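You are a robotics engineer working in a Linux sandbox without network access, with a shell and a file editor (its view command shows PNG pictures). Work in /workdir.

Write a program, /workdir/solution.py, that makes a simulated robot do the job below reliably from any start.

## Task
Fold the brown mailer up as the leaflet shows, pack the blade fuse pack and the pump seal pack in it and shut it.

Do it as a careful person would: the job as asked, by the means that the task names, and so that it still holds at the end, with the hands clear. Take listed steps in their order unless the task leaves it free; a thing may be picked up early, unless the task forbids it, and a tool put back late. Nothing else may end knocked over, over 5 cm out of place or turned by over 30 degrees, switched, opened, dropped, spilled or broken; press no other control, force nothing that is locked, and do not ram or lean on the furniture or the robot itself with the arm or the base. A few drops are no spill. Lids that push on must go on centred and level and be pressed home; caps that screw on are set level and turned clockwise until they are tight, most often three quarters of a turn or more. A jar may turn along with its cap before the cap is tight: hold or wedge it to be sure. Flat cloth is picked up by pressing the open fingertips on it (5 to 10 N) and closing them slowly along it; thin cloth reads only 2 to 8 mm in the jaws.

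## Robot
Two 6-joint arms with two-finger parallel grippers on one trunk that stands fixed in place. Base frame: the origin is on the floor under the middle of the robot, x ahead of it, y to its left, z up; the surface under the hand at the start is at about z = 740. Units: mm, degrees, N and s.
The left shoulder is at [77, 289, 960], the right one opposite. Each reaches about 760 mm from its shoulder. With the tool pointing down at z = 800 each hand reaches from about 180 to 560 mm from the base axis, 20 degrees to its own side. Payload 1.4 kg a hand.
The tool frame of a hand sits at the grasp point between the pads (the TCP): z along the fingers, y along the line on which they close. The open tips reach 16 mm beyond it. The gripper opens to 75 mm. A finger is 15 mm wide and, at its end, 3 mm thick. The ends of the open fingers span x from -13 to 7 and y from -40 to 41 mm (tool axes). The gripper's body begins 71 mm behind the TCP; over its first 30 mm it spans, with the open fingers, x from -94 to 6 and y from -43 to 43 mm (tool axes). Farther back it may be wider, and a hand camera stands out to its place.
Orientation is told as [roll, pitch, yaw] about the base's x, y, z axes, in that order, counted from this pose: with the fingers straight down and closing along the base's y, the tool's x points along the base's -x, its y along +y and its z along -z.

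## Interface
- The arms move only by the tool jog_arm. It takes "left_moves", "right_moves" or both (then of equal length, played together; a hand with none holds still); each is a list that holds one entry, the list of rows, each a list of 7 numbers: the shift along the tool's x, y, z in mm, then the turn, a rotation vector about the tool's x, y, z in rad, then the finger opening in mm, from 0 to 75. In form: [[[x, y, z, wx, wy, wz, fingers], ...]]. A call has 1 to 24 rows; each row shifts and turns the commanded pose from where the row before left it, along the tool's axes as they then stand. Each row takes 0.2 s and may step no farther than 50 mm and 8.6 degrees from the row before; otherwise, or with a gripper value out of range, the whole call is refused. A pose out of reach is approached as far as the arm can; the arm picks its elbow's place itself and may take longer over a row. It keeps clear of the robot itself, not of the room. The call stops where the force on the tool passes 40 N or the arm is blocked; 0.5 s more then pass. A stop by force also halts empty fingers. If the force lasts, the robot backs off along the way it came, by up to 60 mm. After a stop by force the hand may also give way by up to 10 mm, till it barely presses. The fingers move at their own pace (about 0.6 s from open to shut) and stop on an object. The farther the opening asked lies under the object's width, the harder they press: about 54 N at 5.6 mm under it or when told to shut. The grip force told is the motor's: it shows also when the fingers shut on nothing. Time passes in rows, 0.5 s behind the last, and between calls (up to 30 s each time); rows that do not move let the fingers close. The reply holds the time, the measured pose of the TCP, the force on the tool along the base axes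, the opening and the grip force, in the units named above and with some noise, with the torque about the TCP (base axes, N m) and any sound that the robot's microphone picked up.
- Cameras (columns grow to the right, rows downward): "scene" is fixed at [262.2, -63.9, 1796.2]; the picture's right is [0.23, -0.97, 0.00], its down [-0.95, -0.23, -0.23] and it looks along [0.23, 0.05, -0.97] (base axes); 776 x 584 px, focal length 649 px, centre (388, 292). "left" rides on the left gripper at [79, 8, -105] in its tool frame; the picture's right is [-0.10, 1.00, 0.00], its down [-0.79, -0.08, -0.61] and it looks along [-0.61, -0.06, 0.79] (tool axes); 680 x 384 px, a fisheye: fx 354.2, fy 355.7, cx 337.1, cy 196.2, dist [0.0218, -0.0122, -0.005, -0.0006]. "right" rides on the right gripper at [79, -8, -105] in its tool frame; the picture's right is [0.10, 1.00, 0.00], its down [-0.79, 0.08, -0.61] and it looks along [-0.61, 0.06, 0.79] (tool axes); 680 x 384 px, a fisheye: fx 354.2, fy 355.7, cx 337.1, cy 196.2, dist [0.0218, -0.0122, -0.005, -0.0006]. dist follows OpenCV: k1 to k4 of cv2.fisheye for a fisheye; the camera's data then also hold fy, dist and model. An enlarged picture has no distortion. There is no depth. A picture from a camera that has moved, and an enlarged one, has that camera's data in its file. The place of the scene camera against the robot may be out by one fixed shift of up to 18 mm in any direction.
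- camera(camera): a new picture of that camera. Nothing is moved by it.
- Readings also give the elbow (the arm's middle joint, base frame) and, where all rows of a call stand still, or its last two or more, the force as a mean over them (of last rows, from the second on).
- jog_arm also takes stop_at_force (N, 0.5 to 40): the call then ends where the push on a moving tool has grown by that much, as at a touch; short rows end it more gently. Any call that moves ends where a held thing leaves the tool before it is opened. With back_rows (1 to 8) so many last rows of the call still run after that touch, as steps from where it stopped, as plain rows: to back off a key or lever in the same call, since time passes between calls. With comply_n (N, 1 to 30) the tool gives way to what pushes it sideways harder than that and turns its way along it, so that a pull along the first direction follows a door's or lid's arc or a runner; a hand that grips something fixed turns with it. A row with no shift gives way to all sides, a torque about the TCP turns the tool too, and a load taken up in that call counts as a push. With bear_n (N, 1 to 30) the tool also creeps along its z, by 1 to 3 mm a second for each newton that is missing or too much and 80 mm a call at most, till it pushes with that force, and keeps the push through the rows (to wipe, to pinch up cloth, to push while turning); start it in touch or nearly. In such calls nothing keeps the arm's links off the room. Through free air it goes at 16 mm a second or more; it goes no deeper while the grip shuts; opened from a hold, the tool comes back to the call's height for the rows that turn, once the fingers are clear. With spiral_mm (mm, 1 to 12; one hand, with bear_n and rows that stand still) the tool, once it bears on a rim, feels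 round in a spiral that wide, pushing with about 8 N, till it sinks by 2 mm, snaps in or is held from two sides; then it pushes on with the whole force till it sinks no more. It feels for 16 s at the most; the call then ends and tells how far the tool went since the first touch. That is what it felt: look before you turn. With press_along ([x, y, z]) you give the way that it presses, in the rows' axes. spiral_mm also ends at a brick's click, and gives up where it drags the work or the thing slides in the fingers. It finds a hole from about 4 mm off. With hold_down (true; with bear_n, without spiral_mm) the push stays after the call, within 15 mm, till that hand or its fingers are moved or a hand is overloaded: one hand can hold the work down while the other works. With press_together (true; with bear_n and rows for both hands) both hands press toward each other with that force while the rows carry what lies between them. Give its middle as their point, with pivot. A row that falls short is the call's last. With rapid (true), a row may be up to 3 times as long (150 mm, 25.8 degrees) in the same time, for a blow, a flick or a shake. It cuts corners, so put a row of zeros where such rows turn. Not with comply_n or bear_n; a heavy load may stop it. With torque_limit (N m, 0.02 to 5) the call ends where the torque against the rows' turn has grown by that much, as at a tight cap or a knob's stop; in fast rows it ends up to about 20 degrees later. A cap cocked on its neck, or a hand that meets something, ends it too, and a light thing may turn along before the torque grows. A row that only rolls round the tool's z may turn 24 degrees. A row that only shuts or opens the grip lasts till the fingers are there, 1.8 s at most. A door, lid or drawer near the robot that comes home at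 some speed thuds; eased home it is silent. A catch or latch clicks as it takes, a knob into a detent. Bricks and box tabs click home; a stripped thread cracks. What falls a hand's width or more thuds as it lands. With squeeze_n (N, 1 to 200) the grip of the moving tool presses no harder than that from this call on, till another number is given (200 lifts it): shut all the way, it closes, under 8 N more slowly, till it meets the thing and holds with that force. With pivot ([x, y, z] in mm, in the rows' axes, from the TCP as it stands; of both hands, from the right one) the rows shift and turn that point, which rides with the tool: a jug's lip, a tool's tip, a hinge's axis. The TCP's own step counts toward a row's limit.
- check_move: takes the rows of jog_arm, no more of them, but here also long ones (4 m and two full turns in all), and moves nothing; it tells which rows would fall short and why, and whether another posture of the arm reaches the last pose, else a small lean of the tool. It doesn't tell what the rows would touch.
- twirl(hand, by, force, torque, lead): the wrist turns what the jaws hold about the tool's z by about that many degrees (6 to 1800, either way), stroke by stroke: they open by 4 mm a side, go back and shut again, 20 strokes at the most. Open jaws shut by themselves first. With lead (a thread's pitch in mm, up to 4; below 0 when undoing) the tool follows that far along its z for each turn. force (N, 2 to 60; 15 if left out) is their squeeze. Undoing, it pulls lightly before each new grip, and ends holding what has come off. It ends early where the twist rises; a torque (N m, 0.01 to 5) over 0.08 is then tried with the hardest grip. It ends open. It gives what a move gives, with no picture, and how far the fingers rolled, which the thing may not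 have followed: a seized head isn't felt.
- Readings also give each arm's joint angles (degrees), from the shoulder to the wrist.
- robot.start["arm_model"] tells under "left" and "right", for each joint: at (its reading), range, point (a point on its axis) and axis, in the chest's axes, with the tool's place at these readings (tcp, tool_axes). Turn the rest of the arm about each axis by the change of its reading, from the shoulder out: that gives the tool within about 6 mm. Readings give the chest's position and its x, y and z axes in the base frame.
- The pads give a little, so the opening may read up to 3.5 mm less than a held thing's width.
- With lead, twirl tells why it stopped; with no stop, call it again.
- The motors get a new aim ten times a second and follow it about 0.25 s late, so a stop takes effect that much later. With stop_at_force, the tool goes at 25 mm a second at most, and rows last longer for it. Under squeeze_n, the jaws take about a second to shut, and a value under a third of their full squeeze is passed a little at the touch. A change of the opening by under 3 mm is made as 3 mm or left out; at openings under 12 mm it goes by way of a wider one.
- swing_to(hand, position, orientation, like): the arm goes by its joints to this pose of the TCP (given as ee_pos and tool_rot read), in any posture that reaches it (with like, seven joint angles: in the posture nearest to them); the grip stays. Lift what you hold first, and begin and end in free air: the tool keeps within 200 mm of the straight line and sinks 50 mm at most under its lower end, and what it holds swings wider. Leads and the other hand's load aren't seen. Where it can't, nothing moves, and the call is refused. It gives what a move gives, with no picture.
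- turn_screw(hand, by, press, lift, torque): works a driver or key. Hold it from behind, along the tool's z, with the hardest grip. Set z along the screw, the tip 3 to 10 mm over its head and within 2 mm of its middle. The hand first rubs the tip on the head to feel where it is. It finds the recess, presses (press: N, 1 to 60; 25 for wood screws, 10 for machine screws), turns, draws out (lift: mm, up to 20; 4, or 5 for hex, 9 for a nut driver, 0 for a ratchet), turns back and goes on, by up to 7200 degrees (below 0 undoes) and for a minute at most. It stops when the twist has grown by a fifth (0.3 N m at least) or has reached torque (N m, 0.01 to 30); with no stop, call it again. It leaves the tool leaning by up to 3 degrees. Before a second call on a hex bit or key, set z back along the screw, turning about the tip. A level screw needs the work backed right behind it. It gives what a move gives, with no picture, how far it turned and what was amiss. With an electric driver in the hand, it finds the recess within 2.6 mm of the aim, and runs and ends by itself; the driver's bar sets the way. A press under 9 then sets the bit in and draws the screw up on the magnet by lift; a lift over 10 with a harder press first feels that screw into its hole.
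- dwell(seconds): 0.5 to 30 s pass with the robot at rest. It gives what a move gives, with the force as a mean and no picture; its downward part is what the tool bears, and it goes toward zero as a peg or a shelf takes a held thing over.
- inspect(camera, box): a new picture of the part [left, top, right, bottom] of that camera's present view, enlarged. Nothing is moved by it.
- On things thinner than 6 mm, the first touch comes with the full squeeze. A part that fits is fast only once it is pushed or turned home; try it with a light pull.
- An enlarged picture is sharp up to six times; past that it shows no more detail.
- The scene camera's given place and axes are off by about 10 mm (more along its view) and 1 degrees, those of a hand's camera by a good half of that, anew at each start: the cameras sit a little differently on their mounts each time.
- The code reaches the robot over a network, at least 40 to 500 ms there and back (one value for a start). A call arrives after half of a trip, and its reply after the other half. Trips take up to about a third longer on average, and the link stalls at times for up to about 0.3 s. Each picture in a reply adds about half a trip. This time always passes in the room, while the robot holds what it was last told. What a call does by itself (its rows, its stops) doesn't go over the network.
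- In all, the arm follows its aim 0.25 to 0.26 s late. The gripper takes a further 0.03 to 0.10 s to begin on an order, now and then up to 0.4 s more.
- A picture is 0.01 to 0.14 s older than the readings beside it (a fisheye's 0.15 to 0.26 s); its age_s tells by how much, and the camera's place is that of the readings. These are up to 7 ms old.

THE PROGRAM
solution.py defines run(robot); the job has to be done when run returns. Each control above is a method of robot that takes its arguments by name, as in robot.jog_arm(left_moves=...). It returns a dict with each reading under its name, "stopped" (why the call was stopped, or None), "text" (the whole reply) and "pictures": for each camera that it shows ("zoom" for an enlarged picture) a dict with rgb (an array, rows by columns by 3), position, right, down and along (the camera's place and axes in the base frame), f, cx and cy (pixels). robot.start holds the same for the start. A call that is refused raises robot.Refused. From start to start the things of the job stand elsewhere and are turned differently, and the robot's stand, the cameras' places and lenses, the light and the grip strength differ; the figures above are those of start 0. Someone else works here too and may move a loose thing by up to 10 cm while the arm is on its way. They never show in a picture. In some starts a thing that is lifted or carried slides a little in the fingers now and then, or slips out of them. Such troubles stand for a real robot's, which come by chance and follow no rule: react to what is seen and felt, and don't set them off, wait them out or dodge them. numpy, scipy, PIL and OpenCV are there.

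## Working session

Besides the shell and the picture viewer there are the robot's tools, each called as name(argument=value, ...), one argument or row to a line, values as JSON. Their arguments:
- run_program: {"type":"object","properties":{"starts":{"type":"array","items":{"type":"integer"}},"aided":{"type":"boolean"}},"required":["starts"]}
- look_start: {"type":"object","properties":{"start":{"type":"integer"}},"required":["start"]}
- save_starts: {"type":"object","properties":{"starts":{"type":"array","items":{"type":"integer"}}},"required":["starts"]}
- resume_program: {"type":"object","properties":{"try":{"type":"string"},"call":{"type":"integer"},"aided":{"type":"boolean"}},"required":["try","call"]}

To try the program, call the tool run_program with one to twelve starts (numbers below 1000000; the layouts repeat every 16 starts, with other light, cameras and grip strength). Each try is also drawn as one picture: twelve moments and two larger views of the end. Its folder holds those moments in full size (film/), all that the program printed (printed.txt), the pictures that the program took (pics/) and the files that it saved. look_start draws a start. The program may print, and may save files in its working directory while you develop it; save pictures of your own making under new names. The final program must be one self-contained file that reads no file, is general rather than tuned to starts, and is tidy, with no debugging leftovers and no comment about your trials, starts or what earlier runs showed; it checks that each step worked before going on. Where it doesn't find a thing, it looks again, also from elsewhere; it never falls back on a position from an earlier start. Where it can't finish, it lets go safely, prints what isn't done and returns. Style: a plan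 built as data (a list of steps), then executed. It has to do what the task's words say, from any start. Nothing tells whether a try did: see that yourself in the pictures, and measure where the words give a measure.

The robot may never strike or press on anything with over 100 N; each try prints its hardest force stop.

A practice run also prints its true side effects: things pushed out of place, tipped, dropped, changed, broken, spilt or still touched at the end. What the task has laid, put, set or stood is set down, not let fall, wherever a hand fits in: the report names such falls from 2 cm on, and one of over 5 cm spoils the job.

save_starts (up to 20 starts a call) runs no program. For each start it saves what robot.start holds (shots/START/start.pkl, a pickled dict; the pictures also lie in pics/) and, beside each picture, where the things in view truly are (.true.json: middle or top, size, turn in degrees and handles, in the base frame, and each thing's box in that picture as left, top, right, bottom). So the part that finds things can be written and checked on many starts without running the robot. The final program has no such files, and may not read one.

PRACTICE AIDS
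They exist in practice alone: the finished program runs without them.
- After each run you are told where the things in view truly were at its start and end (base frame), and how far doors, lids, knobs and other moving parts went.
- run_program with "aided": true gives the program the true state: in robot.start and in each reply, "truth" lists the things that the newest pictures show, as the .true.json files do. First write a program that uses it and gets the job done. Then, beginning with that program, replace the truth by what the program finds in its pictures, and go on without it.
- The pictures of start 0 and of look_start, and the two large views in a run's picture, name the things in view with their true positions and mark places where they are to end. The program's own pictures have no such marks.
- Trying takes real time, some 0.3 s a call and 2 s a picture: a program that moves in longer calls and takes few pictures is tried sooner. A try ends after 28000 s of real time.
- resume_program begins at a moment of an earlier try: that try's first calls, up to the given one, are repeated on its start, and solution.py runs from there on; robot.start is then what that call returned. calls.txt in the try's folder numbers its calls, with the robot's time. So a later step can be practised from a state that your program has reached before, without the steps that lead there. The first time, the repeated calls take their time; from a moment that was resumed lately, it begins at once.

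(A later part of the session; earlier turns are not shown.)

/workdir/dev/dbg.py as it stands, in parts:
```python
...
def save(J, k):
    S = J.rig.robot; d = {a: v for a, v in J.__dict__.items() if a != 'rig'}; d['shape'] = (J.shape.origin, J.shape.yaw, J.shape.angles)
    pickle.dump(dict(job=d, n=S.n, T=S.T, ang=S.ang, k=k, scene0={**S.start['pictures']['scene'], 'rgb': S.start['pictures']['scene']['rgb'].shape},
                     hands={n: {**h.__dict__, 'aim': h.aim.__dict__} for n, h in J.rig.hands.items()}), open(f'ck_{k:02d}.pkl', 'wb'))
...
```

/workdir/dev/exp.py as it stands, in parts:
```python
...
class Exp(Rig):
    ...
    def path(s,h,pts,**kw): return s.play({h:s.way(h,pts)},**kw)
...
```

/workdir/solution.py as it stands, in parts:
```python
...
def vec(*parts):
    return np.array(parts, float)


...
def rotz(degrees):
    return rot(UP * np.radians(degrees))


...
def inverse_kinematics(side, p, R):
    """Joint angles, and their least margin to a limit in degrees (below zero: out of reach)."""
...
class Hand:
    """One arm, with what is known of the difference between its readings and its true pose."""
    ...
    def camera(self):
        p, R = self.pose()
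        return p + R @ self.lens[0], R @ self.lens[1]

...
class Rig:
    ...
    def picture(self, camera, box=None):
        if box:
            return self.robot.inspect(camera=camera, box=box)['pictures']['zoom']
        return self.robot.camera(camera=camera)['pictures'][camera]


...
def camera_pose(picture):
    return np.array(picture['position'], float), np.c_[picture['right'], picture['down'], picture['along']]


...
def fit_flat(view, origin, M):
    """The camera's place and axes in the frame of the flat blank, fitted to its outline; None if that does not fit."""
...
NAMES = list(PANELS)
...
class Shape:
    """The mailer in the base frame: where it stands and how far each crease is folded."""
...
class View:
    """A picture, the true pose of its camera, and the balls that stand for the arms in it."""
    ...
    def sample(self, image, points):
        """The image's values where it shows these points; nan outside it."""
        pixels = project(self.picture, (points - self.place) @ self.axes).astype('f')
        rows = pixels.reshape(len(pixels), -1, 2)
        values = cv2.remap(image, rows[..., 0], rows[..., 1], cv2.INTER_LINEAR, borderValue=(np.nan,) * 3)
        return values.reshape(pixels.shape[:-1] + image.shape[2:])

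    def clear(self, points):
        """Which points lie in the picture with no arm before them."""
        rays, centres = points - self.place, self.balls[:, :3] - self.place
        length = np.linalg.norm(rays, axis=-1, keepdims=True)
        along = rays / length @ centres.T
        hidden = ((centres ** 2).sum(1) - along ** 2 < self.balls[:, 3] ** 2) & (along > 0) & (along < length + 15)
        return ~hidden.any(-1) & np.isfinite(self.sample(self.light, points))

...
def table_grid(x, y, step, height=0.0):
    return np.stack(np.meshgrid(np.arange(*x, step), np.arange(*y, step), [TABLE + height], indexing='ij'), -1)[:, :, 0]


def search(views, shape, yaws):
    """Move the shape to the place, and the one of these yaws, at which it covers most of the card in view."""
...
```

View /tmp/m.png

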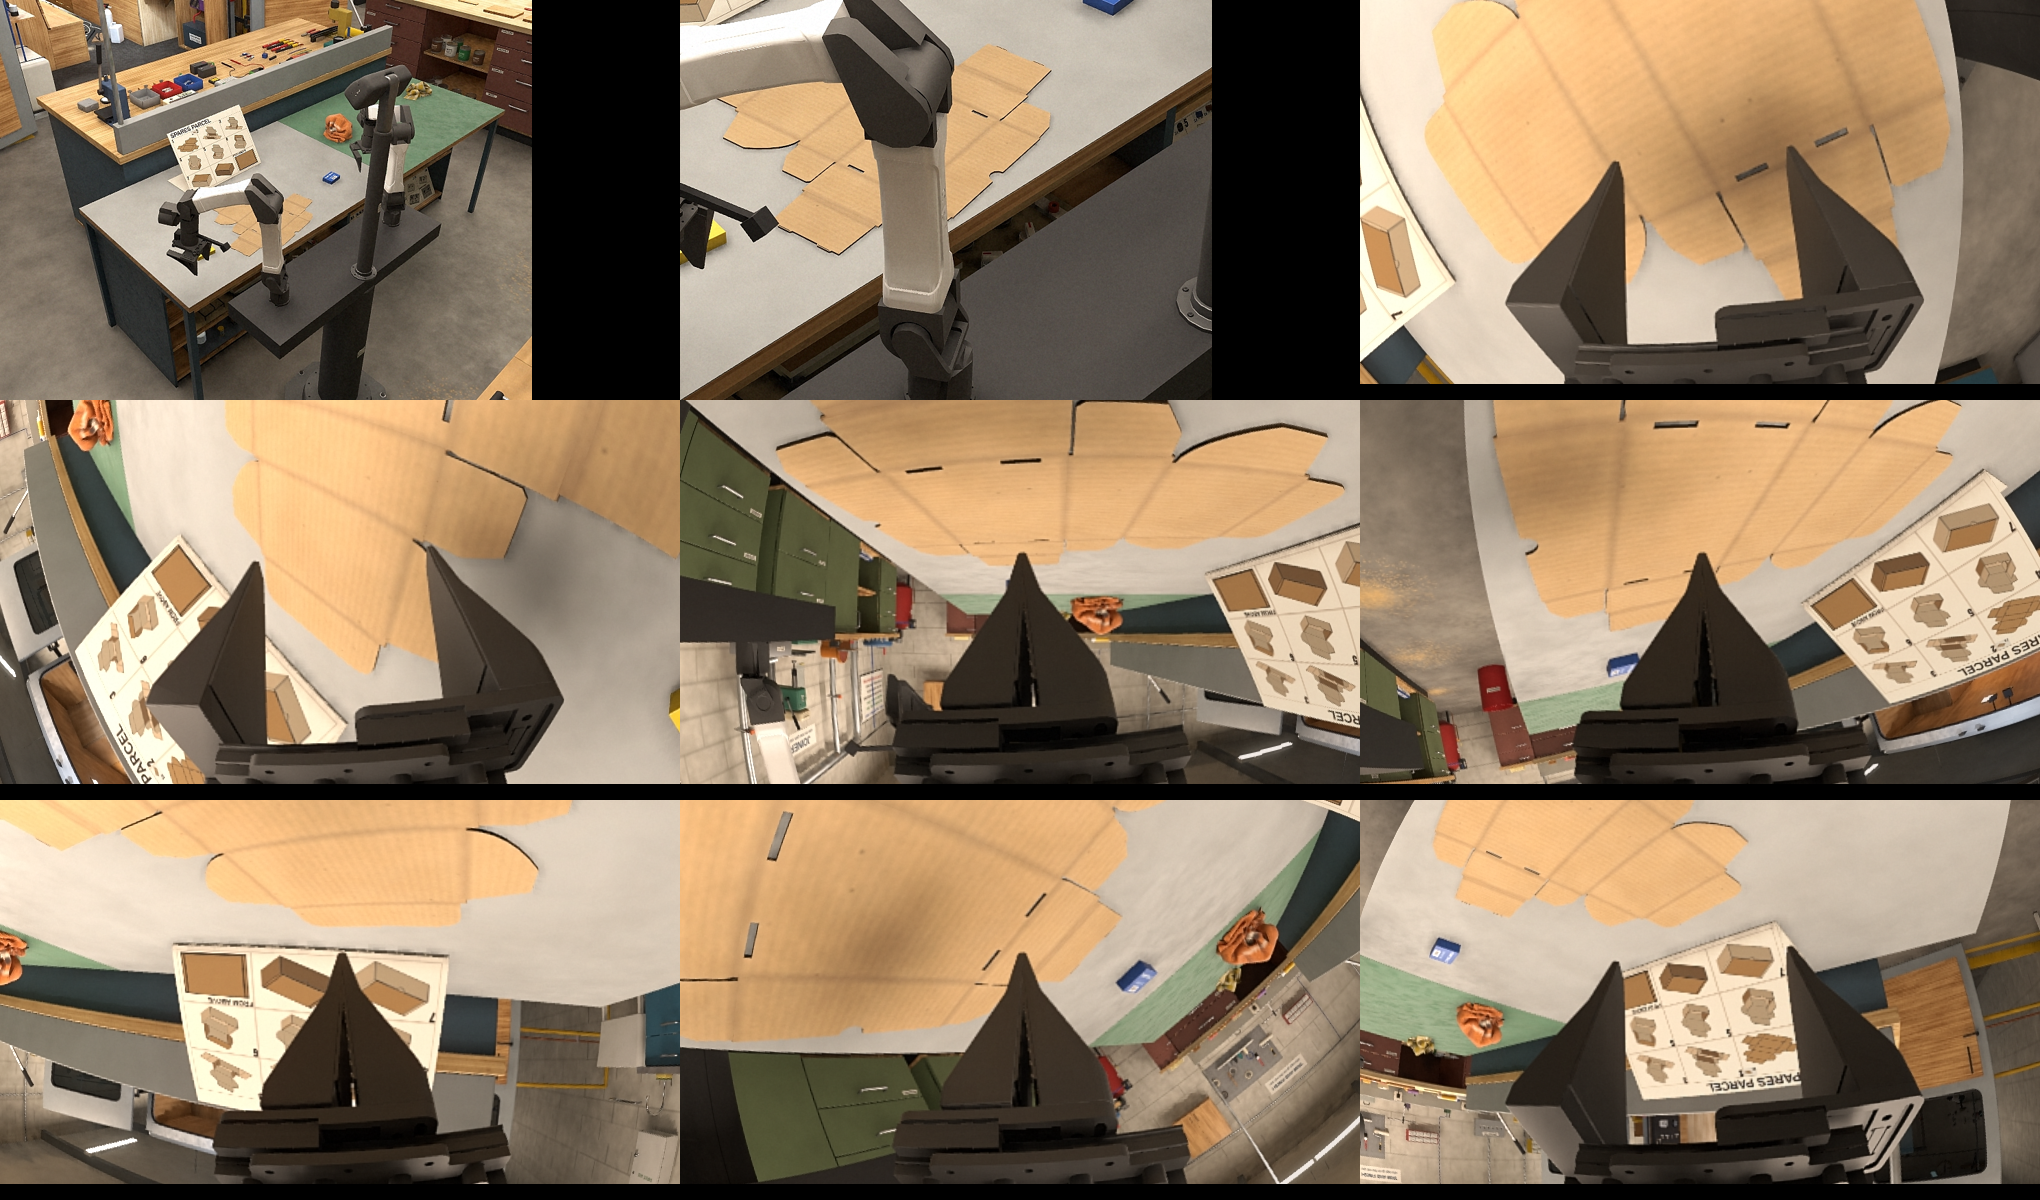

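```bash
cd /workdir; cat dev/mk.sh; cat dev/clean.sh; cat dev/dbg.py; sed -n 1,140p dev/p6_steps.py
```

```text
#!/bin/bash
# mk.sh LAST LOUD [checkpoint.pkl [FIRST]]   (development build)
cd /workdir; cat dev/p[0-9]*_*.py dev/dbg.py > solution.py; echo "LAST=$1; LOUD=$2; FIRST=${4:-0}" >> solution.py
if [ -n "$3" ]; then echo "STATE='$(base64 -w0 $3)'" >> solution.py; python3 -c "import pickle;print('call',pickle.load(open('$3','rb'))['n'])"; else echo "STATE=None" >> solution.py; fi
python3 -m py_compile solution.py
#!/bin/bash
# the final build
cd /workdir; cat dev/p[0-9]*_*.py | python3 -c "
import sys,re
print(re.sub(r'\n{4,}', '\n\n\n', sys.stdin.read()).rstrip())" > ${1:-solution.py}; python3 -m py_compile ${1:-solution.py}


# ======================= development only
import pickle, base64, sys
np.set_printoptions(precision=1, suppress=True, linewidth=200)
TN = {'front wall': 'front', 'back wall': 'back', 'tuck flap': 'tuck', 'lid': 'lid'}
for _n in SIDE:
    TN.update({f'{_n} front ear': f'{_n} front ear', f'{_n} back ear': f'{_n} back ear', f'{_n} outer wall': f'{_n} outer',
               f'{_n} wall top': f'{_n} top', f'{_n} inner wall': f'{_n} inner', f'{_n} lid wing': f'{_n} wing'})
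def short(n): return {'front': 'F', 'back': 'B', 'lid': 'lid', 'tuck': 'tk'}.get(n) or (('e' + n.split()[1][0].upper()) if 'ear' in n else n.split()[1][0]) + n[0].upper()
class Spy:
    def __init__(s, robot, n=0):
        s._r, s.n, s.start, s.Refused, s.T, s.ang, s.seen = robot, n, robot.start, robot.Refused, {}, {}, []
        s.upd(robot.start)
    def upd(s, r):
        s.time = r.get('time', getattr(s, 'time', 0))
        if r.get('truth') is not None:
            s.seen = []
            for t in r['truth']:
                s.T[t['name']] = t
                if 'now' in t and t['name'][13:] in TN: s.ang[TN[t['name'][13:]]] = t['now']; s.seen.append(TN[t['name'][13:]])
    def __getattr__(s, k):
        f = getattr(s._r, k)
        def g(**a):
            r = f(**a); s.n += 1; s.upd(r)
            if k != 'camera' and k != 'inspect' and not globals().get('FAKE'):
                for l in r['text'].split('\n'):
                    if l and not l.startswith(('time', 'left_', 'right_', 'chest', 'left joints', 'right joints', 'stops so far')): log(f'  >>#{s.n} ' + l[:170], not re.search('held thing|click', l))
            return r
        return g
def gripper_cloud(gap):
    P = []; L = []
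    for z in (16, 12, 8, 4, 0, -5, -10, -15, -21, -28, -35, -42, -50, -56):
        t = np.interp(-z, [-16, 0, 15, 28, 42, 56], [2, 5, 9, 16, 26, 26]); x0 = np.interp(-z, [-16, 25, 40, 50], [-5, -43, -62, -94])
        for x in np.linspace(x0, 6.5, int((6.5 - x0) / 7) + 2):
            for s in (-1, 1):
                for y in (0, t): P.append([x, s * (gap / 2 + y), z]); L.append('tip' if z > -1 else 'finger')
    def box(x0, x1, y0, y1, z0, z1, name):
        for x in np.linspace(x0, x1, int((x1 - x0) / 11) + 2):
            for y in np.linspace(y0, y1, int((y1 - y0) / 11) + 2):
                for z in np.linspace(z0, z1, int((z1 - z0) / 11) + 2):
                    if x in (x0, x1) or y in (y0, y1) or z in (z0, z1): P.append([x, y, z]); L.append(name)
    box(-94, 6, -43, 43, -85, -56, 'body'); box(77, 97, -12, 12, -125, -98, 'cam'); box(-15, 77, -5, 5, -127, -117, 'stalk')
    for z in np.linspace(-200, -85, 10):
        for a in np.arange(0, 360, 24): P.append([-44 + 31 * cos(a), 31 * sin(a), z]); L.append('wrist')
    return np.array(P), np.array(L)
_CL = {}
def cloud(aim):
    g = int(round(aim.gap / 3) * 3)
    if g not in _CL: _CL[g] = gripper_cloud(g)
    return aim.tcp + _CL[g][0] @ aim.R.T, _CL[g][1]
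ARMS = 42; _JOB = []
def check_aims(rig, paths):
    from scipy.spatial import cKDTree
    worst = {}
    def note(k, v, txt):
        if k not in worst or v < worst[k][0]: worst[k] = (v, txt)
    def cmd(n, a):
        q = inverse_kinematics(SIDE[n], a.tcp, a.R)[0]; p, R = forward_kinematics(SIDE[n], q + levers(SIDE[n], q, a.point) @ a.push / STIFFNESS)[:2]
        return Aim(p + R @ vec(1, 0, 16), R, a.gap)
    for k in range(max(map(len, paths.values()))):
        A = {n: (paths[n][min(k, len(paths[n]) - 1)] if n in paths else rig.hands[n].aim) for n in SIDE}
        for tag, B in (('', A), ('cmd', {n: cmd(n, a) for n, a in A.items()})):
            C = {n: cloud(a) for n, a in B.items()}
            for n in paths:
                a = B[n]; q, m = inverse_kinematics(SIDE[n], a.tcp, a.R); P, L = C[n]
                if m < 3 or not 12 < q[4] < 165: note(n + ' ik', m, f'{tag} wp{k} q={q}')
                h = np.maximum(P[:, 0] - 163, P[:, 2] - 865); i = h.argmin()
                if h[i] < 6: note(n + ' chest', h[i], f'{tag} wp{k} {L[i]}')
                h = np.where(L == 'tip', 99, P[:, 2] - TABLE - (L != 'finger') * 4); i = h.argmin()
                if h[i] < 1 and not tag: note(n + ' table', h[i], f'wp{k} {L[i]}')
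            d, j = cKDTree(C['left'][0]).query(C['right'][0]); d = d - 22 * (np.isin(C['right'][1], ('cam', 'stalk')) | np.isin(C['left'][1][j], ('cam', 'stalk'))); i = d.argmin()
            if d[i] < 14: note('hands', d[i], f"{tag} wp{k} R {C['right'][1][i]} L {C['left'][1][j[i]]}")
            if not tag and _JOB and globals().get('FAKE'):
                for n in paths:
                    a = B[n]; ax, at = forward_kinematics(SIDE[n], inverse_kinematics(SIDE[n], a.tcp, a.R)[0])[2:]; o = -SIDE[n] * ax[4]; e1 = ax[3]; e2 = np.cross(o, e1)
                    mot = np.array([at[4] + o * d + r * (cos(t) * e1 + sin(t) * e2) for d in (35, 55, 78, 100) for t in range(0, 360, 20) for r in (16, 33)])
                    keep = ~np.isin(C[n][1], ('tip', 'finger')); P = np.r_[C[n][0][keep], mot]; L = np.r_[C[n][1][keep], ['motor'] * len(mot)]; sh = _JOB[0].shape
                    for j, name in enumerate(NAMES):
                        Q = (P - sh.t[j]) @ sh.R[j]; near = np.flatnonzero(np.abs(Q[:, 2] - 1.35) < 14)
                        for i in near:
                            e = max(0, -cv2.pointPolygonTest(np.float32(PANELS[name][3]), (float(Q[i, 0]), float(Q[i, 1])), True)); d = np.hypot(e, Q[i, 2] - 1.35) - 1.35
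                            if d < 10: note(f'{n} {L[i]} vs {name}', d, f'wp{k}')
                    if mot[:, 2].min() < TABLE + 25: note(n + ' motor table', mot[:, 2].min() - TABLE, f'wp{k}')
            K = {}
            for n, a in B.items():
                ax, at = forward_kinematics(SIDE[n], inverse_kinematics(SIDE[n], a.tcp, a.R)[0])[2:]; o = -SIDE[n] * ax[4]
                K[n] = np.r_[np.linspace(at[2], at[3], 14), np.linspace(at[3], at[4], 4), np.linspace(at[4], at[4] + 80 * o, 5), np.linspace(at[3], at[4] + 80 * o, 5)]
            d = min(cKDTree(K['left']).query(K['right'])[0].min() - 76, *(cKDTree(K[n]).query(C[OTHER[n]][0])[0].min() - 38 for n in SIDE))
            if d < ARMS: note('arms', d, f'{tag} wp{k}')
    for k, (v, txt) in worst.items(): log(f'  !! {sys._getframe(4).f_code.co_name}:{sys._getframe(4).f_lineno} {k} {v:.0f} {txt}', globals().get('FAKE'))
_move = Rig.move
def _checked(s, paths, **o):
    check_aims(s, paths); return _move(s, paths, **o)
Rig.move = _checked

HOLDS['floor'] = ((25, 6, 0), (90, 35, 12), 28, 105)
def save(J, k):
    S = J.rig.robot; d = {a: v for a, v in J.__dict__.items() if a != 'rig'}; d['shape'] = (J.shape.origin, J.shape.yaw, J.shape.angles)
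    pickle.dump(dict(job=d, n=S.n, T=S.T, ang=S.ang, k=k, scene0={**S.start['pictures']['scene'], 'rgb': S.start['pictures']['scene']['rgb'].shape},
                     hands={n: {**h.__dict__, 'aim': h.aim.__dict__} for n, h in J.rig.hands.items()}), open(f'ck_{k:02d}.pkl', 'wb'))
def restore(robot):
    d = pickle.loads(base64.b64decode(STATE)); J = Job.__new__(Job); J.__dict__.update(d['job']); J.shape = Shape(*J.shape)
    J.rig = Rig.__new__(Rig); J.rig.clicks = 0; J.__dict__.setdefault('locked', set()); J.__dict__.setdefault('loose', set()); J.__dict__.setdefault('caught', set()); S = J.rig.robot = Spy(robot, d['n']); J.rig.hands = {}
    S.T = {**d['T'], **S.T}; S.ang = {**d['ang'], **S.ang}; S.start = {'pictures': {'scene': {**d['scene0'], 'rgb': np.zeros(d['scene0']['rgb'], 'u1')}}}
    for n, v in d['hands'].items():
        h = J.rig.hands[n] = Hand.__new__(Hand); h.__dict__.update(v); h.aim = Aim(**v['aim'])
    return J, FIRST or d['k']
_FIT = []; _LAST = {}
_view = Bench.view
def view(J, camera, enlarged=False):
    v = _view(J, camera, enlarged); v.cam, v.seen = camera, set(J.rig.robot.seen); return v
Bench.view = view
_support = View.support
def support(v, shape):
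    r = _support(v, shape); _FIT.append(r); return r
View.support = support
def pack_view(c, v): return dict(cam=c, png=cv2.imencode('.png', v.picture['rgb'])[1], meta={k: x for k, x in v.picture.items() if k != 'rgb'}, place=v.place, axes=v.axes, balls=v.balls)
_measure = Bench.measure
def measure(J, views, expected):
    if globals().get('FAKE'):
        J.shape = Shape(J.shape.origin, J.shape.yaw, {**J.shape.angles, **expected}); return 99
    S = J.rig.robot; b = J.shape; lead = _measure(J, views, expected); ok = lead is not None; s = J.shape; m = S.T.get('brown mailer')
    fd = np.sum(_FIT[-len(views):], 0); del _FIT[:]; _SEEN = set().union(*[v.seen for v in views])
    pickle.dump(dict(views=[pack_view(v.cam, v) for v in views], before=(b.origin, b.yaw, b.angles), after=(s.origin, s.yaw, s.angles), expected=expected, ok=ok, lead=lead, locked=set(J.locked), ang=dict(S.ang), seen=set(_SEEN), T=dict(S.T)), open(f'see_{S.n:04d}.pkl', 'wb'))
    out = ''
    for n in NAMES[1:]:
        t = S.ang.get(n) if n in _SEEN else None; a = s.angles[n]
        if n in expected or abs(a - _LAST.get(n, 0)) > 4 or t is not None and abs(t - a) > 5: out += f' {short(n)}={a:.0f}' + (f'({t:.0f})' if t is not None and abs(t - a) > 2 else ''); _LAST[n] = a
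    line = f"{'' if ok else 'BAD '}{s.origin[0]:.0f},{s.origin[1]:.0f},{s.yaw:.0f}" + (f" d{s.origin[0] - m['centre'][0]:.0f},{s.origin[1] - m['centre'][1]:.0f},{s.yaw - m['yaw']:.0f}" + (f" tilt{m['tilt']}" if m['tilt'] else '') if m else '') + f' q{fd[0]}/{fd[1]} v{len(views)}' + (f' L{lead:.0f}' if ok and lead < 99 else '') + out
    log(f'   #{S.n} {line}', not ok); _ROW.append(out.strip()); return lead
Bench.measure = measure
_ROW = []
def log(line, loud=False):
    open('log.txt', 'a').write(line + '\n')
    if loud or LOUD: print(line)
_calibrate = calibrate
def calibrate(hands, views, *a):
    r = _calibrate(hands, views, *a); log(f'   cal {[len(v) for v in views.values()]} {r[2]:.2f}'); return r
_run = Bench.run
def traced(J, paths, **o):
    r = _checked(J, paths, **o); f = sys._getframe(1)
    while f.f_code.co_name in ('run', 'follow', 'carry'): f = f.f_back
    job = f.f_locals.get('self'); S = J.robot; out = ''
    if isinstance(job, Bench):
        for n in paths:
            w = job.way(n); out += f' {n[0]}{w.tip().round()} e{(w.tip() - w.local(w.hand.aim)).round()} p{w.flip * (w.M.T @ w.hand.aim.push)} g{w.hand.width:.0f}'.replace('. ', ' ').replace('.]', ']').replace('  ', ' ').replace('[ ', '[')
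    ch = ' '.join(f'{short(n)}={a:.0f}' for n, a in S.ang.items() if abs(a - _TR.get(n, 0)) > 1.5); _TR.update({n: a for n, a in S.ang.items() if abs(a - _TR.get(n, 0)) > 1.5}); m = S.T.get('brown mailer')
    open('log.txt', 'a').write(f"      .{S.n} {f.f_code.co_name}{'' if r else ' STOP'}{out} | {ch} | {'%.0f %.0f %.0f' % (*m['centre'][:2], m['yaw']) if m else ''}{' tilt%s' % m['tilt'] if m and m['tilt'] else ''}\n"); return r
_TR = {}
Rig.move = traced
class Enough(Exception): pass
LAYOUTS = [(402,-40),(437,-188),(451,-157),(467,-24),(360,-90),(414,-7),(321,-76),(473,-67),(468,72),(486,45),(333,-35),(297,18),(423,-52),(287,-42),(311,-129),(413,-31)]
FAULTS = {}; _FAULT = set()
_grip0 = Rig.grip
def _grip(s, name, opening, squeeze=200):
    r = _grip0(s, name, opening, squeeze)
    if sys._getframe(1).f_code.co_name == 'roll_side' and f'clamp {name}' in _FAULT:
        s.clicks = int(opening == 0)
        if opening: _FAULT.discard(f'clamp {name}'); log('   FAULT clamp skipped', True)
    return r
if not globals().get('FAKE'): Rig.grip = _grip
def run(robot):
    J, first = restore(robot) if STATE and robot.start['time'] > 5 else (Job(Spy(robot)), 0); S = J.rig.robot; summary = []; _JOB.append(J); plan = []; saved = set(); count = {}
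    if not first and 'brown mailer' in S.T: _FAULT.update(FAULTS.get(int(np.argmin(np.linalg.norm(np.array(LAYOUTS) - S.T['brown mailer']['centre'][:2], axis=1))), ()))
    _FAULT.update(globals().get('FAULT', ()))
    def wrap(k, step):
        def act(J, *a):
            count[k] = count.get(k, 0) + 1
            if k >= LAST: save(J, k); raise Enough
            if k not in saved: save(J, k); saved.add(k)
            summary.append(k); log(f'{k} {step.what} call {S.n} t={S.time:.0f}'); del _ROW[:]; J.count = count[k]
            return step.action(J, *a)
        def done(J, *a):
            return True if k < first and not summary else step.done(J, *a)
        return step._replace(action=act, done=done)
    try:
        undone = execute(J, [wrap(k, s) for k, s in enumerate(PLAN)])
        if undone: log(f'FAILED {len(PLAN) - len(undone)} {undone[0].what} call {S.n} | {_ROW[-4:]}', True)
        else: J.finish()
    except Enough: undone = 1
    print('steps', *summary, '' if undone else 'DONE', f't={S.time:.0f}')


# ---------------------------------------------------------------- the steps

EAR_LEANS = {    # the tool's lean when an ear is at 0, 75 and 150 degrees
    'back': ((-35, 29, -17), (-58, 36, 4), (-62, 33, 30)),
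    'front': ((105, 33, 18), (115, 51, 4), (70, 51, -3)),
}
ROLL = (    # the inner side wall's angle from upright, the tool's outward lean and the fingertip's reach on that wall
    (15, 41, 46), (33, 34, 46), (52, 26, 47), (72, 18, 49), (90, 12, 49), (105, 8, 49), (120, 4, 48), (135, 2, 47))
CLAMP = (    # inward lean of the tool, its push outward and down, and its squeeze, while it works a side wall's tabs in
    (2, 0, 4, 6), (2, 0, 8, 40), (9, 2.5, 12, 40), (15, 4.5, 12, 40), (21, 5.5, 12, 40), (27, 5.5, 12, 40))
SET_TIME = 20     # s for which a crease is held overfolded, so that it springs back less
PACK_LEAN = 35    # degrees by which a hand leans away from the open lid while it puts a pack in
LID = 109.6       # mm from the lid's hinge to the tuck flap's crease


def along_flap(angle):
    """The direction of the lid or the tuck flap when it is turned this far forward from upright."""
    return vec(0, -sin(angle), cos(angle))


def on_tuck(u, lid, tuck, reach, face=1):
    """A point on the tuck flap's outer face (or, for face 0, inside the card), this far from its crease."""
    corner = vec(u, 56.5, 64.4) + LID * along_flap(lid)
    return corner + reach * along_flap(lid + tuck) + face * CARD / 2 * along_flap(lid + tuck - 90)


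def on_lid(u, lid, reach):
    """A point on the lid's outer face, this far from the tuck flap's crease."""
    return on_tuck(u, lid, 0, -reach)


def tuck_push(lid, tuck, reach, tuck_moment, lid_moment):
    """The force on the tuck flap that puts these moments, in N mm, on its crease and on the lid's."""
    across = tuck_moment / reach
    along = (across * (reach + LID * cos(tuck)) - lid_moment) / (LID * sin(tuck))
    return -across * along_flap(lid + tuck - 90) - along * along_flap(lid + tuck)


class Job(Bench):
    """What the steps of the plan do, and how they tell that they are done."""

    def __init__(self, robot):
        super().__init__(robot)
        self.surveyed, self.packs = None, {}
        self.caught = set()    # the sides whose walls have caught on something on their way up
        self.loose = set()     # the sides whose walls were pressed and did not click

    def angle(self, crease):
        return self.shape.angles[crease]

    def lid_lean(self):
        return self.angle('back') + self.angle('lid') - 90

    # ---- getting ready

    def is_calibrated(self):
        return self.surveyed is not None and np.linalg.norm(self.surveyed - self.shape.origin) < 45

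    def calibrate(self):
        """Calibrate on the blank, and choose the place at which both hands can work on it."""
        if not self.survey():
            return
        self.surveyed = self.shape.origin
        if self.home is None:
            edge = table_front([self.view(camera) for camera in ('scene', *SIDE)])
            x = max(368, edge + 60)
            if -12 < x - 119.5 - edge < 18:
                x = edge + 119.5 + 18
            self.home = vec(x, 0, TABLE)

    # ---- the packs

    def locate(self, pack):
        """Search the table for a pack; the hand that is to take it."""
        for spot in (None, (280, 430), (330, 250), (260, 130)):
            if spot:
                self.rig.move({name: [Aim((spot[0], -spot[1] * side, TABLE + 200), rotz(-90) @ attitude(side, 0), 75,
                                          pace=FAST)] * 3 for name, side in SIDE.items()})
            for camera in ('scene', *SIDE):
                self.packs[pack] = find_pack(self.view(camera), pack)
                if self.packs[pack]:
                    return 'left' if self.packs[pack][0][1] > 0 else 'right'
        raise Failed(f'the {pack} is not to be seen')

    def grasp(self, side, middle, heading, lean):
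        """The aim that takes a pack across its width."""
        return max((Aim(middle + UP * (3 + lean / 18), rotz(heading + turn) @ attitude(side, 0, 0, lean), 75)
                    for turn in (90, -90)), key=lambda aim: aim.margin(side))

    def pick(self, name, pack, lean):
        """Close in on the pack, looking at it on the way, grip it and lift it a little. False if it is not in hand."""
        hand = self.rig.hands[name]
        aim = self.grasp(hand.side, *self.packs[pack], lean)
        self.rig.move({name: [Aim(aim.tip + UP * 130, aim.R, 75, pace=FAST)]})
        for distance in (80, 40, 40, 40):
            self.rig.move({name: [Aim(aim.tip - distance * aim.R[:, 2], aim.R, 75, pace=FAST)] * 3})
            before, self.packs[pack] = self.packs[pack], find_pack(self.view(name), pack)
            aim = self.packs[pack] and self.grasp(hand.side, *self.packs[pack], lean)
            if not aim or aim.margin(hand.side) < 3:
                return False
            if distance == 40 and np.linalg.norm(self.packs[pack][0] - before[0]) < 8:
                break
        self.rig.move({name: [Aim(aim.tip - 30 * aim.R[:, 2], aim.R, 75, pace=STEADY),
                              Aim(aim.tip, aim.R, 75, pace=GENTLE)]})
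        if abs(self.rig.grip(name, 0, 12) - PACKS[pack][1][1]) > 7:
            self.rig.grip(name, 75)
            return False
        return self.carry(name, pack, [Aim(aim.tip + UP * 16, aim.R, 0, pace=GENTLE)])

    def carry(self, name, pack, aims):
        """Move with the pack in hand; False, with the fingers open, if it has slipped out."""
        self.rig.move({name: aims}, carrying=True)
        if self.rig.grip(name, 0, 12) > PACKS[pack][1][1] - 7:
            return True
        self.rig.grip(name, 75)
        return False

    def room_at(self, point):
        """How far a point on the table is from the blank on its way home, and from where the hands work on it."""
        shape, gaps = self.shape, [max(abs(point[1]) - 290, point[0] - self.home[0] - 70)]
        for t in np.linspace(0, 2, 15):
            origin = shape.origin + min(t, 1) * (self.home - shape.origin)
            rim = origin + RIM @ rotz(shape.yaw + max(t - 1, 0) * (-90 - shape.yaw)).T
            gaps.append(np.linalg.norm((rim - point)[:, :2], axis=1).min() - 10)
        return min(gaps)

    def is_aside(self, pack):
        self.locate(pack)
        return self.room_at(self.packs[pack][0]) > 52

    def put_aside(self, pack):
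        """Set a pack down clear of the work, lying the way in which it is to be picked up later."""
        name = 'left' if self.packs[pack][0][1] > 0 else 'right'
        side = SIDE[name]
        spots = [vec(self.home[0] + dx, -side * y, TABLE + 3)
                 for dx, y in ((95, 385), (20, 390), (140, 330), (-40, 380))]
        spot, R = max(spots, key=lambda spot: min(self.room_at(spot), 75)), rotz(-90) @ attitude(side, 0)
        if self.pick(name, pack, 0) and self.carry(name, pack, [Aim(spot + UP * 14, R, 0, pace=100)]):
```

```bash
cd /workdir; cat dev/p2_arm.py; ls shots | tr '\n' ' '
```

```text
# ---------------------------------------------------------------- the arms

LIMITS = np.array([[-148, 173], [-88, 118], [2, 175], [-88, 88], [2, 178], [-118, 118]], float)
UPPER_ARM, FOREARM, WRIST_LINK, ELBOW_BEND = 264.0, 252.2, 74.0, np.radians(13.75)
WRIST = vec(-44, 0, -166)
STIFFNESS = np.radians([80, 80, 80, 10, 10, 10])    # N m per degree
FRICTION = vec(0.33, 1.25, 0.85, 0.9, 0.65, 0.6)    # degrees by which a moving joint trails its command
DROOP = vec(0, -0.08, -0.2, 0.05, 0, 0)
SAG = vec(0, 0.06, 0.1, 0.25, 0.3, 0)               # degrees per N m that the readings do not show
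SLACK = vec(0.2, 0.04, 0, 0.02, 0.08, 0.07)
ROW_TIME = 0.2
CHEST = 170, 875                                    # the robot's chest fills what is behind this x and under this z
HULL = np.array([(0, 0, 16)] + [(x, y, z) for x, half, z in (
    (6, 60, -50), (-94, 45, -60), (100, 22, -98), (100, 22, -125), (-44, 35, -170)) for y in (-half, half)], float)


def forward_kinematics(side, q):
    """TCP, tool axes, and each joint's axis and a point on it."""
    q1, q2, q3, q4, q5, q6 = np.radians(q)
    out = vec(np.cos(q1), side * np.sin(q1), 0)
    across = vec(-out[1], out[0], 0)

    def way(a):
        return out * np.sin(a) + UP * np.cos(a)

    foot = vec(60, -300 * side, 960)
    shoulder = foot + 20 * out
    elbow = shoulder + UPPER_ARM * way(q2)
    knuckle = elbow + FOREARM * way(q2 + q3 - ELBOW_BEND)
    link, normal = way(q2 + q3 + q4), way(q2 + q3 + q4 - np.pi / 2)
    wrist = knuckle + WRIST_LINK * link
    z = link * np.sin(q5) + side * across * np.cos(q5)
    x = -normal * np.cos(q6) - side * np.cross(z, normal) * np.sin(q6)
    R = np.c_[x, np.cross(z, x), z]
    axes = np.array([side * UP, across, across, across, -side * normal, side * z])
    return wrist - R @ WRIST, R, axes, np.array([foot, shoulder, elbow, knuckle, wrist, wrist])


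def inverse_kinematics(side, p, R):
    """Joint angles, and their least margin to a limit in degrees (below zero: out of reach)."""
    v = p + R @ WRIST - vec(60, -300 * side, 960)
    out = unit([v[0], v[1], 0])
    z = R[:, 2]
    a = np.arctan2(z @ out, z[2]) % (2 * np.pi)
    link, normal = out * np.sin(a) + UP * np.cos(a), UP * np.sin(a) - out * np.cos(a)
    q5 = np.arctan2(z @ link, side * z @ np.cross(UP, out))
    q6 = np.arctan2(-side * R[:, 0] @ np.cross(z, normal), -R[:, 0] @ normal)
    w = v - 20 * out - WRIST_LINK * link
    reach = np.hypot(w @ out, w[2])
    bend = np.arccos(np.clip((reach ** 2 - UPPER_ARM ** 2 - FOREARM ** 2) / (2 * UPPER_ARM * FOREARM), -1, 1))
    q2 = np.arctan2(w @ out, w[2]) % (2 * np.pi)
    q2 -= np.arctan2(FOREARM * np.sin(bend), UPPER_ARM + FOREARM * np.cos(bend))
    q3 = bend + ELBOW_BEND
    q = np.degrees([side * np.arctan2(v[1], v[0]), q2, q3, a - q2 - q3, q5, q6])
    return q, min((q - LIMITS[:, 0]).min(), (LIMITS[:, 1] - q).min(), (505 - reach) / 2)


def levers(side, q, point):
    """Joint torques in N m for each newton along the base's axes at a point of the tool."""
    p, R, axes, origins = forward_kinematics(side, q)
    return np.cross(axes, (p + R @ point - origins) / 1000)


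def weight_torques(side, q):
    p, R, axes, at = forward_kinematics(side, q)
    masses = ((1.2, (at[1] + at[2]) / 2, 2), (1.0, (at[2] + at[3]) / 2, 3), (0.45, at[3], 3), (0.4, at[4], 4),
              (0.75, p + R @ vec(-44, 0, -90), 6))
    torques = np.zeros(6)
    for mass, centre, joints in masses:
        torques[:joints] -= 9.81 * mass * np.cross(axes, (centre - at) / 1000)[:joints, 2]
    return torques


def arm_balls(shoulder, elbow, knuckle, wrist):
    """Rows of centre and radius of balls that cover the arm, with its cranked forearm and its wrist's motor."""
    across = unit(np.cross(UP, knuckle - shoulder))
    crank = knuckle + rot(ELBOW_BEND * across) @ (elbow - knuckle) * np.cos(ELBOW_BEND)
    motor = np.cross(unit(wrist - knuckle), across)
    links = ((shoulder, elbow, 50), (elbow, crank, 58), (crank, (2 * crank + knuckle) / 3, 58), (crank, knuckle, 48),
             (knuckle, wrist, 52), (wrist, wrist + 64 * motor, 46))
    return [(*point, radius) for a, b, radius in links
            for point in np.linspace(a, b, int(np.linalg.norm(b - a) / 35) + 2)]


class Aim:
    """Where a fingertip is to be in the base frame, and the force it is to exert there.
    finger: -1 or 1 for the tip on that side of the tool's y, 0 for the middle between the tips."""

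    def __init__(self, tip, R, gap, finger=0, push=(0, 0, 0), pace=150.0):
        self.tip, self.R, self.gap, self.finger, self.pace = np.array(tip, float), R, gap, finger, pace
        self.push = np.array(push, float)

    @property
    def point(self):
        return vec(1, self.finger * self.gap / 2, 16)

    @property
    def tcp(self):
        return self.tip - self.R @ self.point

    def margin(self, side):
        """How freely the arm takes this pose: below zero it meets a joint's limit or the robot's chest."""
        hull = self.tcp + HULL @ self.R.T
        clear = np.maximum(hull[:, 0] - CHEST[0], hull[:, 2] - CHEST[1]).min()
        q, slack = inverse_kinematics(side, self.tcp, self.R)
        return min(slack, q[4] - 12, clear / 3)

    def by_finger(self, finger):
        shift = self.R[:, 1] * (finger - self.finger) * self.gap / 2
        return Aim(self.tip + shift, self.R, self.gap, finger, self.push, self.pace)

    def rows_to(self, goal):
        start = self.by_finger(goal.finger)
        step = goal.pace * ROW_TIME
        turn = np.linalg.norm(rotvec(start.R.T @ goal.R))
        load = np.linalg.norm((goal.push - start.push) * vec(1, 1, 0.3))
        return int(np.ceil(max(1, np.linalg.norm(goal.tip - start.tip) / step, turn / min(0.13, step / 70), load / 1.2,
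                               abs(goal.gap - start.gap) / 20 * abs(goal.finger))))

    def toward(self, goal, rows):
        start = self.by_finger(goal.finger)
        turn = rotvec(start.R.T @ goal.R)
        for t in np.arange(1, rows + 1) / rows:
            yield Aim(start.tip + t * (goal.tip - start.tip), start.R @ rot(t * turn),
                      start.gap + t * (goal.gap - start.gap), goal.finger,
                      start.push + t * (goal.push - start.push), goal.pace)


class Hand:
    """One arm, with what is known of the difference between its readings and its true pose."""

    def __init__(self, name, reply):
        self.name, self.side = name, SIDE[name]
        self.offset, self.sag, self.slack, self.heading = np.zeros(6), SAG, SLACK, np.zeros(6)
        self.read(reply)
        self.opening = float(min(75, self.width))
        self.command, self.aim = self.reading, Aim(*self.reading, self.opening)
        self.aim = self.here()
        place, axes = camera_pose(reply['pictures'][name])
        p, R = self.reading
        self.lens = self.mount = R.T @ (place - p), rot(rotvec(R.T @ axes))

    def read(self, reply):
        R = Rotation.from_euler('xyz', reply[self.name + '_tool_rot'], degrees=True).as_matrix()
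        self.reading = np.array(reply[self.name + '_ee_pos'], float), R @ np.diag([-1.0, 1, -1])
        self.q = inverse_kinematics(self.side, *self.reading)[0]
        self.width = reply[self.name + '_finger_gap']

    def flex(self, q, heading, load=0.0):
        return self.offset + self.sag * (weight_torques(self.side, q) - load) - self.slack * heading

    def joints(self):
        return self.q + self.flex(self.q, self.heading, levers(self.side, self.q, self.aim.point) @ self.aim.push)

    def pose(self):
        return forward_kinematics(self.side, self.joints())[:2]

    def here(self, finger=0):
        p, R = self.pose()
        return Aim(p + R @ vec(1, 0, 16), R, self.opening).by_finger(finger)

    def camera(self):
        p, R = self.pose()
        return p + R @ self.lens[0], R @ self.lens[1]

    def balls(self, whole=True):
        """Rows of centre and radius of balls that cover the gripper; if whole, also its camera and the arm."""
        parts = [(x, y, -80, 34) for x in (-70, -20) for y in (-45, 0, 45)]
        for z, thick, back in ((11, 3, -9), (0, 5, -20), (-13, 9, -32), (-28, 16, -46), (-46, 26, -80)):
            parts += [(x, side * (self.width + thick) / 2, z, thick / 2 + 8) for side in (-1, 1)
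                      for x in np.linspace(2, back + 4, 4)]
        if whole:
            parts += [(87, 0, -115, 30), (55, 0, -120, 18), (25, 0, -120, 18), (-44, 0, -125, 48), (0, 0, -190, 55)]
        parts, (p, R) = np.array(parts, float), self.pose()
        parts[:, :3] = p + parts[:, :3] @ R.T
        return np.r_[parts, arm_balls(*forward_kinematics(self.side, self.joints())[3][1:5])] if whole else parts

    def eased(self, aim):
        """The aim, leaned about its fingertip as little as keeps the joints' commands off their limits."""
        def leaned(turn):
            return Aim(aim.tip, rot(turn) @ aim.R, aim.gap, aim.finger, aim.push, aim.pace)

        def excess(trial):
            q, margin = inverse_kinematics(self.side, trial.tcp, trial.R)
            q = q - self.offset + levers(self.side, q, trial.point) @ trial.push / STIFFNESS
            return 2.5 - min(margin, (q - LIMITS[:, 0]).min(), (LIMITS[:, 1] - q).min())

        for _ in range(4):
            over = excess(aim)
            if over < 0.1:
                break
            slope = np.array([over - excess(leaned(0.01 * axis)) for axis in np.eye(3)]) / 0.01 + 1e-6
            aim = leaned(unit(slope) * min(0.1, over / np.linalg.norm(slope)))
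        return aim

    def commands(self, aims):
        """For each aim the pose to command: ahead of it by the joints' friction and by their give under its push."""
        before = inverse_kinematics(self.side, self.aim.tcp, self.aim.R)[0]
        load = levers(self.side, before, self.aim.point) @ self.aim.push
        heading, opening = self.heading, self.opening
        for k, aim in enumerate(map(self.eased, aims)):
            q = inverse_kinematics(self.side, aim.tcp, aim.R)[0]
            torque = levers(self.side, q, aim.point) @ aim.push
            travel = q - (before if k else self.joints())
            heading = np.where(np.abs(torque - load) > 0.03, np.sign(torque - load), heading)
            heading = np.where(np.abs(travel) > (0.015 if k else 0.12), np.sign(travel), heading)
            before, load = q, torque
            q = q - self.flex(q, heading, torque) + DROOP + FRICTION * heading + torque / STIFFNESS
            final = aims[-1].gap
            if abs(aim.gap - opening) >= 3 and (aim.gap == final or abs(aim.gap - final) >= 3):
                opening = float(aim.gap)
            yield forward_kinematics(self.side, q)[:2], aim, heading, opening


def jog_rows(start, goal, opening, count):
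    (p0, R0), (p1, R1) = start, goal
    shift, turn = R0.T @ (p1 - p0) / count, rotvec(R0.T @ R1) / count
    return [[*map(float, rot(-k * turn) @ shift), *map(float, turn), opening] for k in range(count)]


def jog_count(start, goal):
    (p0, R0), (p1, R1) = start, goal
    return int(np.ceil(max(np.linalg.norm(p1 - p0) / 48, np.linalg.norm(rotvec(R0.T @ R1)) / 0.145, 1)))


class Rig:
    """Both arms and the cameras."""

    def __init__(self, robot):
        self.robot = robot
        self.hands = {name: Hand(name, robot.start) for name in SIDE}
        self.clicks = 0

    def take(self, reply):
        for hand in self.hands.values():
            hand.read(reply)
        self.clicks += reply['text'].count('click')
        return reply

    def move(self, paths, carrying=False, **options):
        """Lead each hand through its list of aims, both in step. False if the robot stopped on the way."""
        aims = {name: [self.hands[name].aim] for name in paths}
        for k in range(max(map(len, paths.values()))):
            goals = {name: path[min(k, len(path) - 1)] for name, path in paths.items()}
            rows = max(aims[name][-1].rows_to(goal) for name, goal in goals.items())
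            for name, goal in goals.items():
                aims[name] += aims[name][-1].toward(goal, rows)
        steps = list(zip(*[self.hands[name].commands(aims[name][1:]) for name in paths]))
        hands = [self.hands[name] for name in paths]
        while steps:
            rows, sent = {hand.name: [] for hand in hands}, []
            while steps:
                count = max(jog_count(hand.command, step[0]) for hand, step in zip(hands, steps[0]))
                if len(sent) + count > 24:
                    break
                sent += [steps[0]] * count
                for hand, step in zip(hands, steps.pop(0)):
                    rows[hand.name] += jog_rows(hand.command, step[0], step[3], count)
                    hand.command, hand.aim, hand.heading, hand.opening = step
            reply = self.jog(rows, **options)
            slipped = re.search(r'row (\d+).*held thing left', reply['text'])
            if slipped and not carrying:
                steps = sent[int(slipped.group(1)) - 1:] + steps
            elif reply['stopped'] or 'out of reach' in reply['text']:
                return False
        return True

    def jog(self, rows, **options):
        reply = self.take(self.robot.jog_arm(**{name + '_moves': [part] for name, part in rows.items()}, **options))
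        for hand in self.hands.values():
            if reply['stopped'] or 'out of reach' in reply['text'] and hand.name in rows:
                self.restart(hand, reply, resume=hand.name not in rows)
        return reply

    def restart(self, hand, reply, resume):
        """Make the commanded pose known again after a move that was cut short; resume: push on as before."""
        hand.command = hand.reading
        try:
            self.take(self.robot.swing_to(hand=hand.name, position=reply[hand.name + '_ee_pos'],
                                          orientation=reply[hand.name + '_tool_rot'],
                                          like=reply[hand.name + '_joint angles']))
        except self.robot.Refused:
            pass
        aim, hand.aim = hand.aim, hand.here()
        if resume and aim.push.any():
            self.move({hand.name: [aim]})

    def grip(self, name, opening, squeeze=200):
        """Move the fingers alone; the width at which they come to rest."""
        hand = self.hands[name]
        hand.aim = hand.aim.by_finger(0)
        hand.opening = hand.aim.gap = float(opening)
        for _ in range(3):
            before = hand.width
            self.jog({name: [[0.0] * 6 + [hand.opening]] * 2}, squeeze_n=squeeze)
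            if abs(hand.width - before) < 1 or abs(hand.width - opening) < 3.5:
                break
        return hand.width

    def wait(self, seconds):
        self.take(self.robot.dwell(seconds=seconds))

    def picture(self, camera, box=None):
        if box:
            return self.robot.inspect(camera=camera, box=box)['pictures']['zoom']
        return self.robot.camera(camera=camera)['pictures'][camera]

0 1 10 11 12 13 14 15 2 3 4 5 6 7 8 9 
```

```bash
mkdir -p /tmp/s103 && cd /workdir && cat > /tmp/s103/rep.py <<'E'
import sys,json,glob,pickle,numpy as np,cv2
sys.path.insert(0,'/workdir')
import importlib.util
def load(path):
    sp=importlib.util.spec_from_file_location('sol',path); m=importlib.util.module_from_spec(sp); sp.loader.exec_module(m); return m
S=load(sys.argv[1]); run=sys.argv[2]
from PIL import Image
from scipy.spatial.transform import Rotation
def pic(f):
    d=json.load(open(f[:-4]+'.json')); d['rgb']=np.array(Image.open(f).convert('RGB')); return d
st=pickle.load(open('shots/0/start.pkl','rb'))
H={n:S.Hand(n,st) for n in S.SIDE}
def sethand(n,p,gap):
    h=H[n]; place,axes=S.camera_pose(p); R=axes@h.mount[1].T; t=place-R@h.mount[0]
    h.reading=t,R; h.q=S.inverse_kinematics(h.side,t,R)[0]; h.width=gap
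def view(p,cam):
    balls=np.concatenate([h.balls(n!=cam) for n,h in H.items()])
    if cam=='scene': return S.View(p,*S.camera_pose(p),balls)
    return S.View(p,*H[cam].camera(),balls)
F=sorted(glob.glob(run+'/pics/*.png')); F=[f for f in F if '/000_' not in f]
P=[pic(f) for f in F[:12]]
sethand('left',P[1],75); sethand('right',P[2],75)
V=[view(P[0],'scene'),view(P[1],'left'),view(P[2],'right')]
sh=S.Shape(S.vec(400,0,S.TABLE),-90,dict.fromkeys(S.NAMES[1:],0.0))
s1=S.search(V[:1],sh,np.arange(-180,180,4)); print(s1.origin,s1.yaw,V[0].clear(s1.points).mean())
s2=S.search(V,sh,np.arange(-180,180,4)); print(s2.origin,s2.yaw)
for s in (s1,s2):
  print('scene',S.fit_flat(view(P[3],'scene'),s.origin,S.rotz(s.yaw)))
  for p,g in zip(P[4:11],(75,75,0,0,0,0,75)):
    sethand('left',p,g); f=S.fit_flat(view(p,'left'),s.origin,S.rotz(s.yaw)); print(f and f[0])
  sethand('left',P[1],75)
E
python3 /tmp/s103/rep.py solution.py runs/085_start103; cat shots/7/pics/*scene.true.json | head -c 600
```

```text
[540. -75. 740.] -80 0.41565703634669154
[485. -75. 740.] 44
scene (array([-1485.22669645, -1057.7402852 ,  1416.1352497 ]), array([[ 0.59408727, -0.4663979 ,  0.65538463],
       [-0.80446136, -0.34528574,  0.48339977],
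       [ 0.00082659, -0.81441869, -0.58027732]]))
None
None
None
None
None
None
None
scene None
None
None
None
None
None
None
None
{"time_s": 0.0, "things": [{"name": "brown mailer", "centre": [473.0, -67.0, 741.0], "size": [196.0, 113.0, 3.0], "yaw": -80.0, "tilt": 0, "foot_top_z": [740.0, 743.0], "box": [298, 240, 401, 305]}, {"name": "blade fuse pack", "centre": [517.0, 267.0, 749.0], "size": [80.0, 48.0, 18.0], "yaw": -96.0, "tilt": 0, "foot_top_z": [740.0, 758.0], "box": [189, 178, 235, 216]}, {"name": "brown mailer inside", "top": [477.0, -67.0, 743.0], "size": [152.0, 86.0], "yaw": -80.0}, {"name": "pump seal pack", "centre": [526.0, -492.0, 749.0], "size": [70.0, 52.0, 19.0], "yaw": -83.0, "tilt": 0, "foot_top_z":
```

```bash
cd /workdir && cat >> /tmp/s103/rep.py <<'E'
grid=S.table_grid((-150,1000),(-750,750),2.5)
rows=[]
for v in V:
    card=np.nan_to_num((2*v.sample(v.card,grid)-1)*v.clear(grid))
    a=np.uint8(127+127*card)[::-1,::-1]; a=np.dstack([a]*3).copy()
    t=S.Shape(S.vec(473,-67,740),-80,sh.angles)
    for p in t.points: cv2.circle(a,(int((750-p[1])/2.5),int((1000-p[0])/2.5)),1,(255,0,0),-1)
    im=cv2.resize(v.picture['rgb'],(600,400))
    rows.append(np.vstack([im,a]))
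Image.fromarray(np.hstack(rows)).save('/tmp/m.png')
E
python3 /tmp/s103/rep.py solution.py runs/085_start103 >/dev/null
```

```text
(no output)
```

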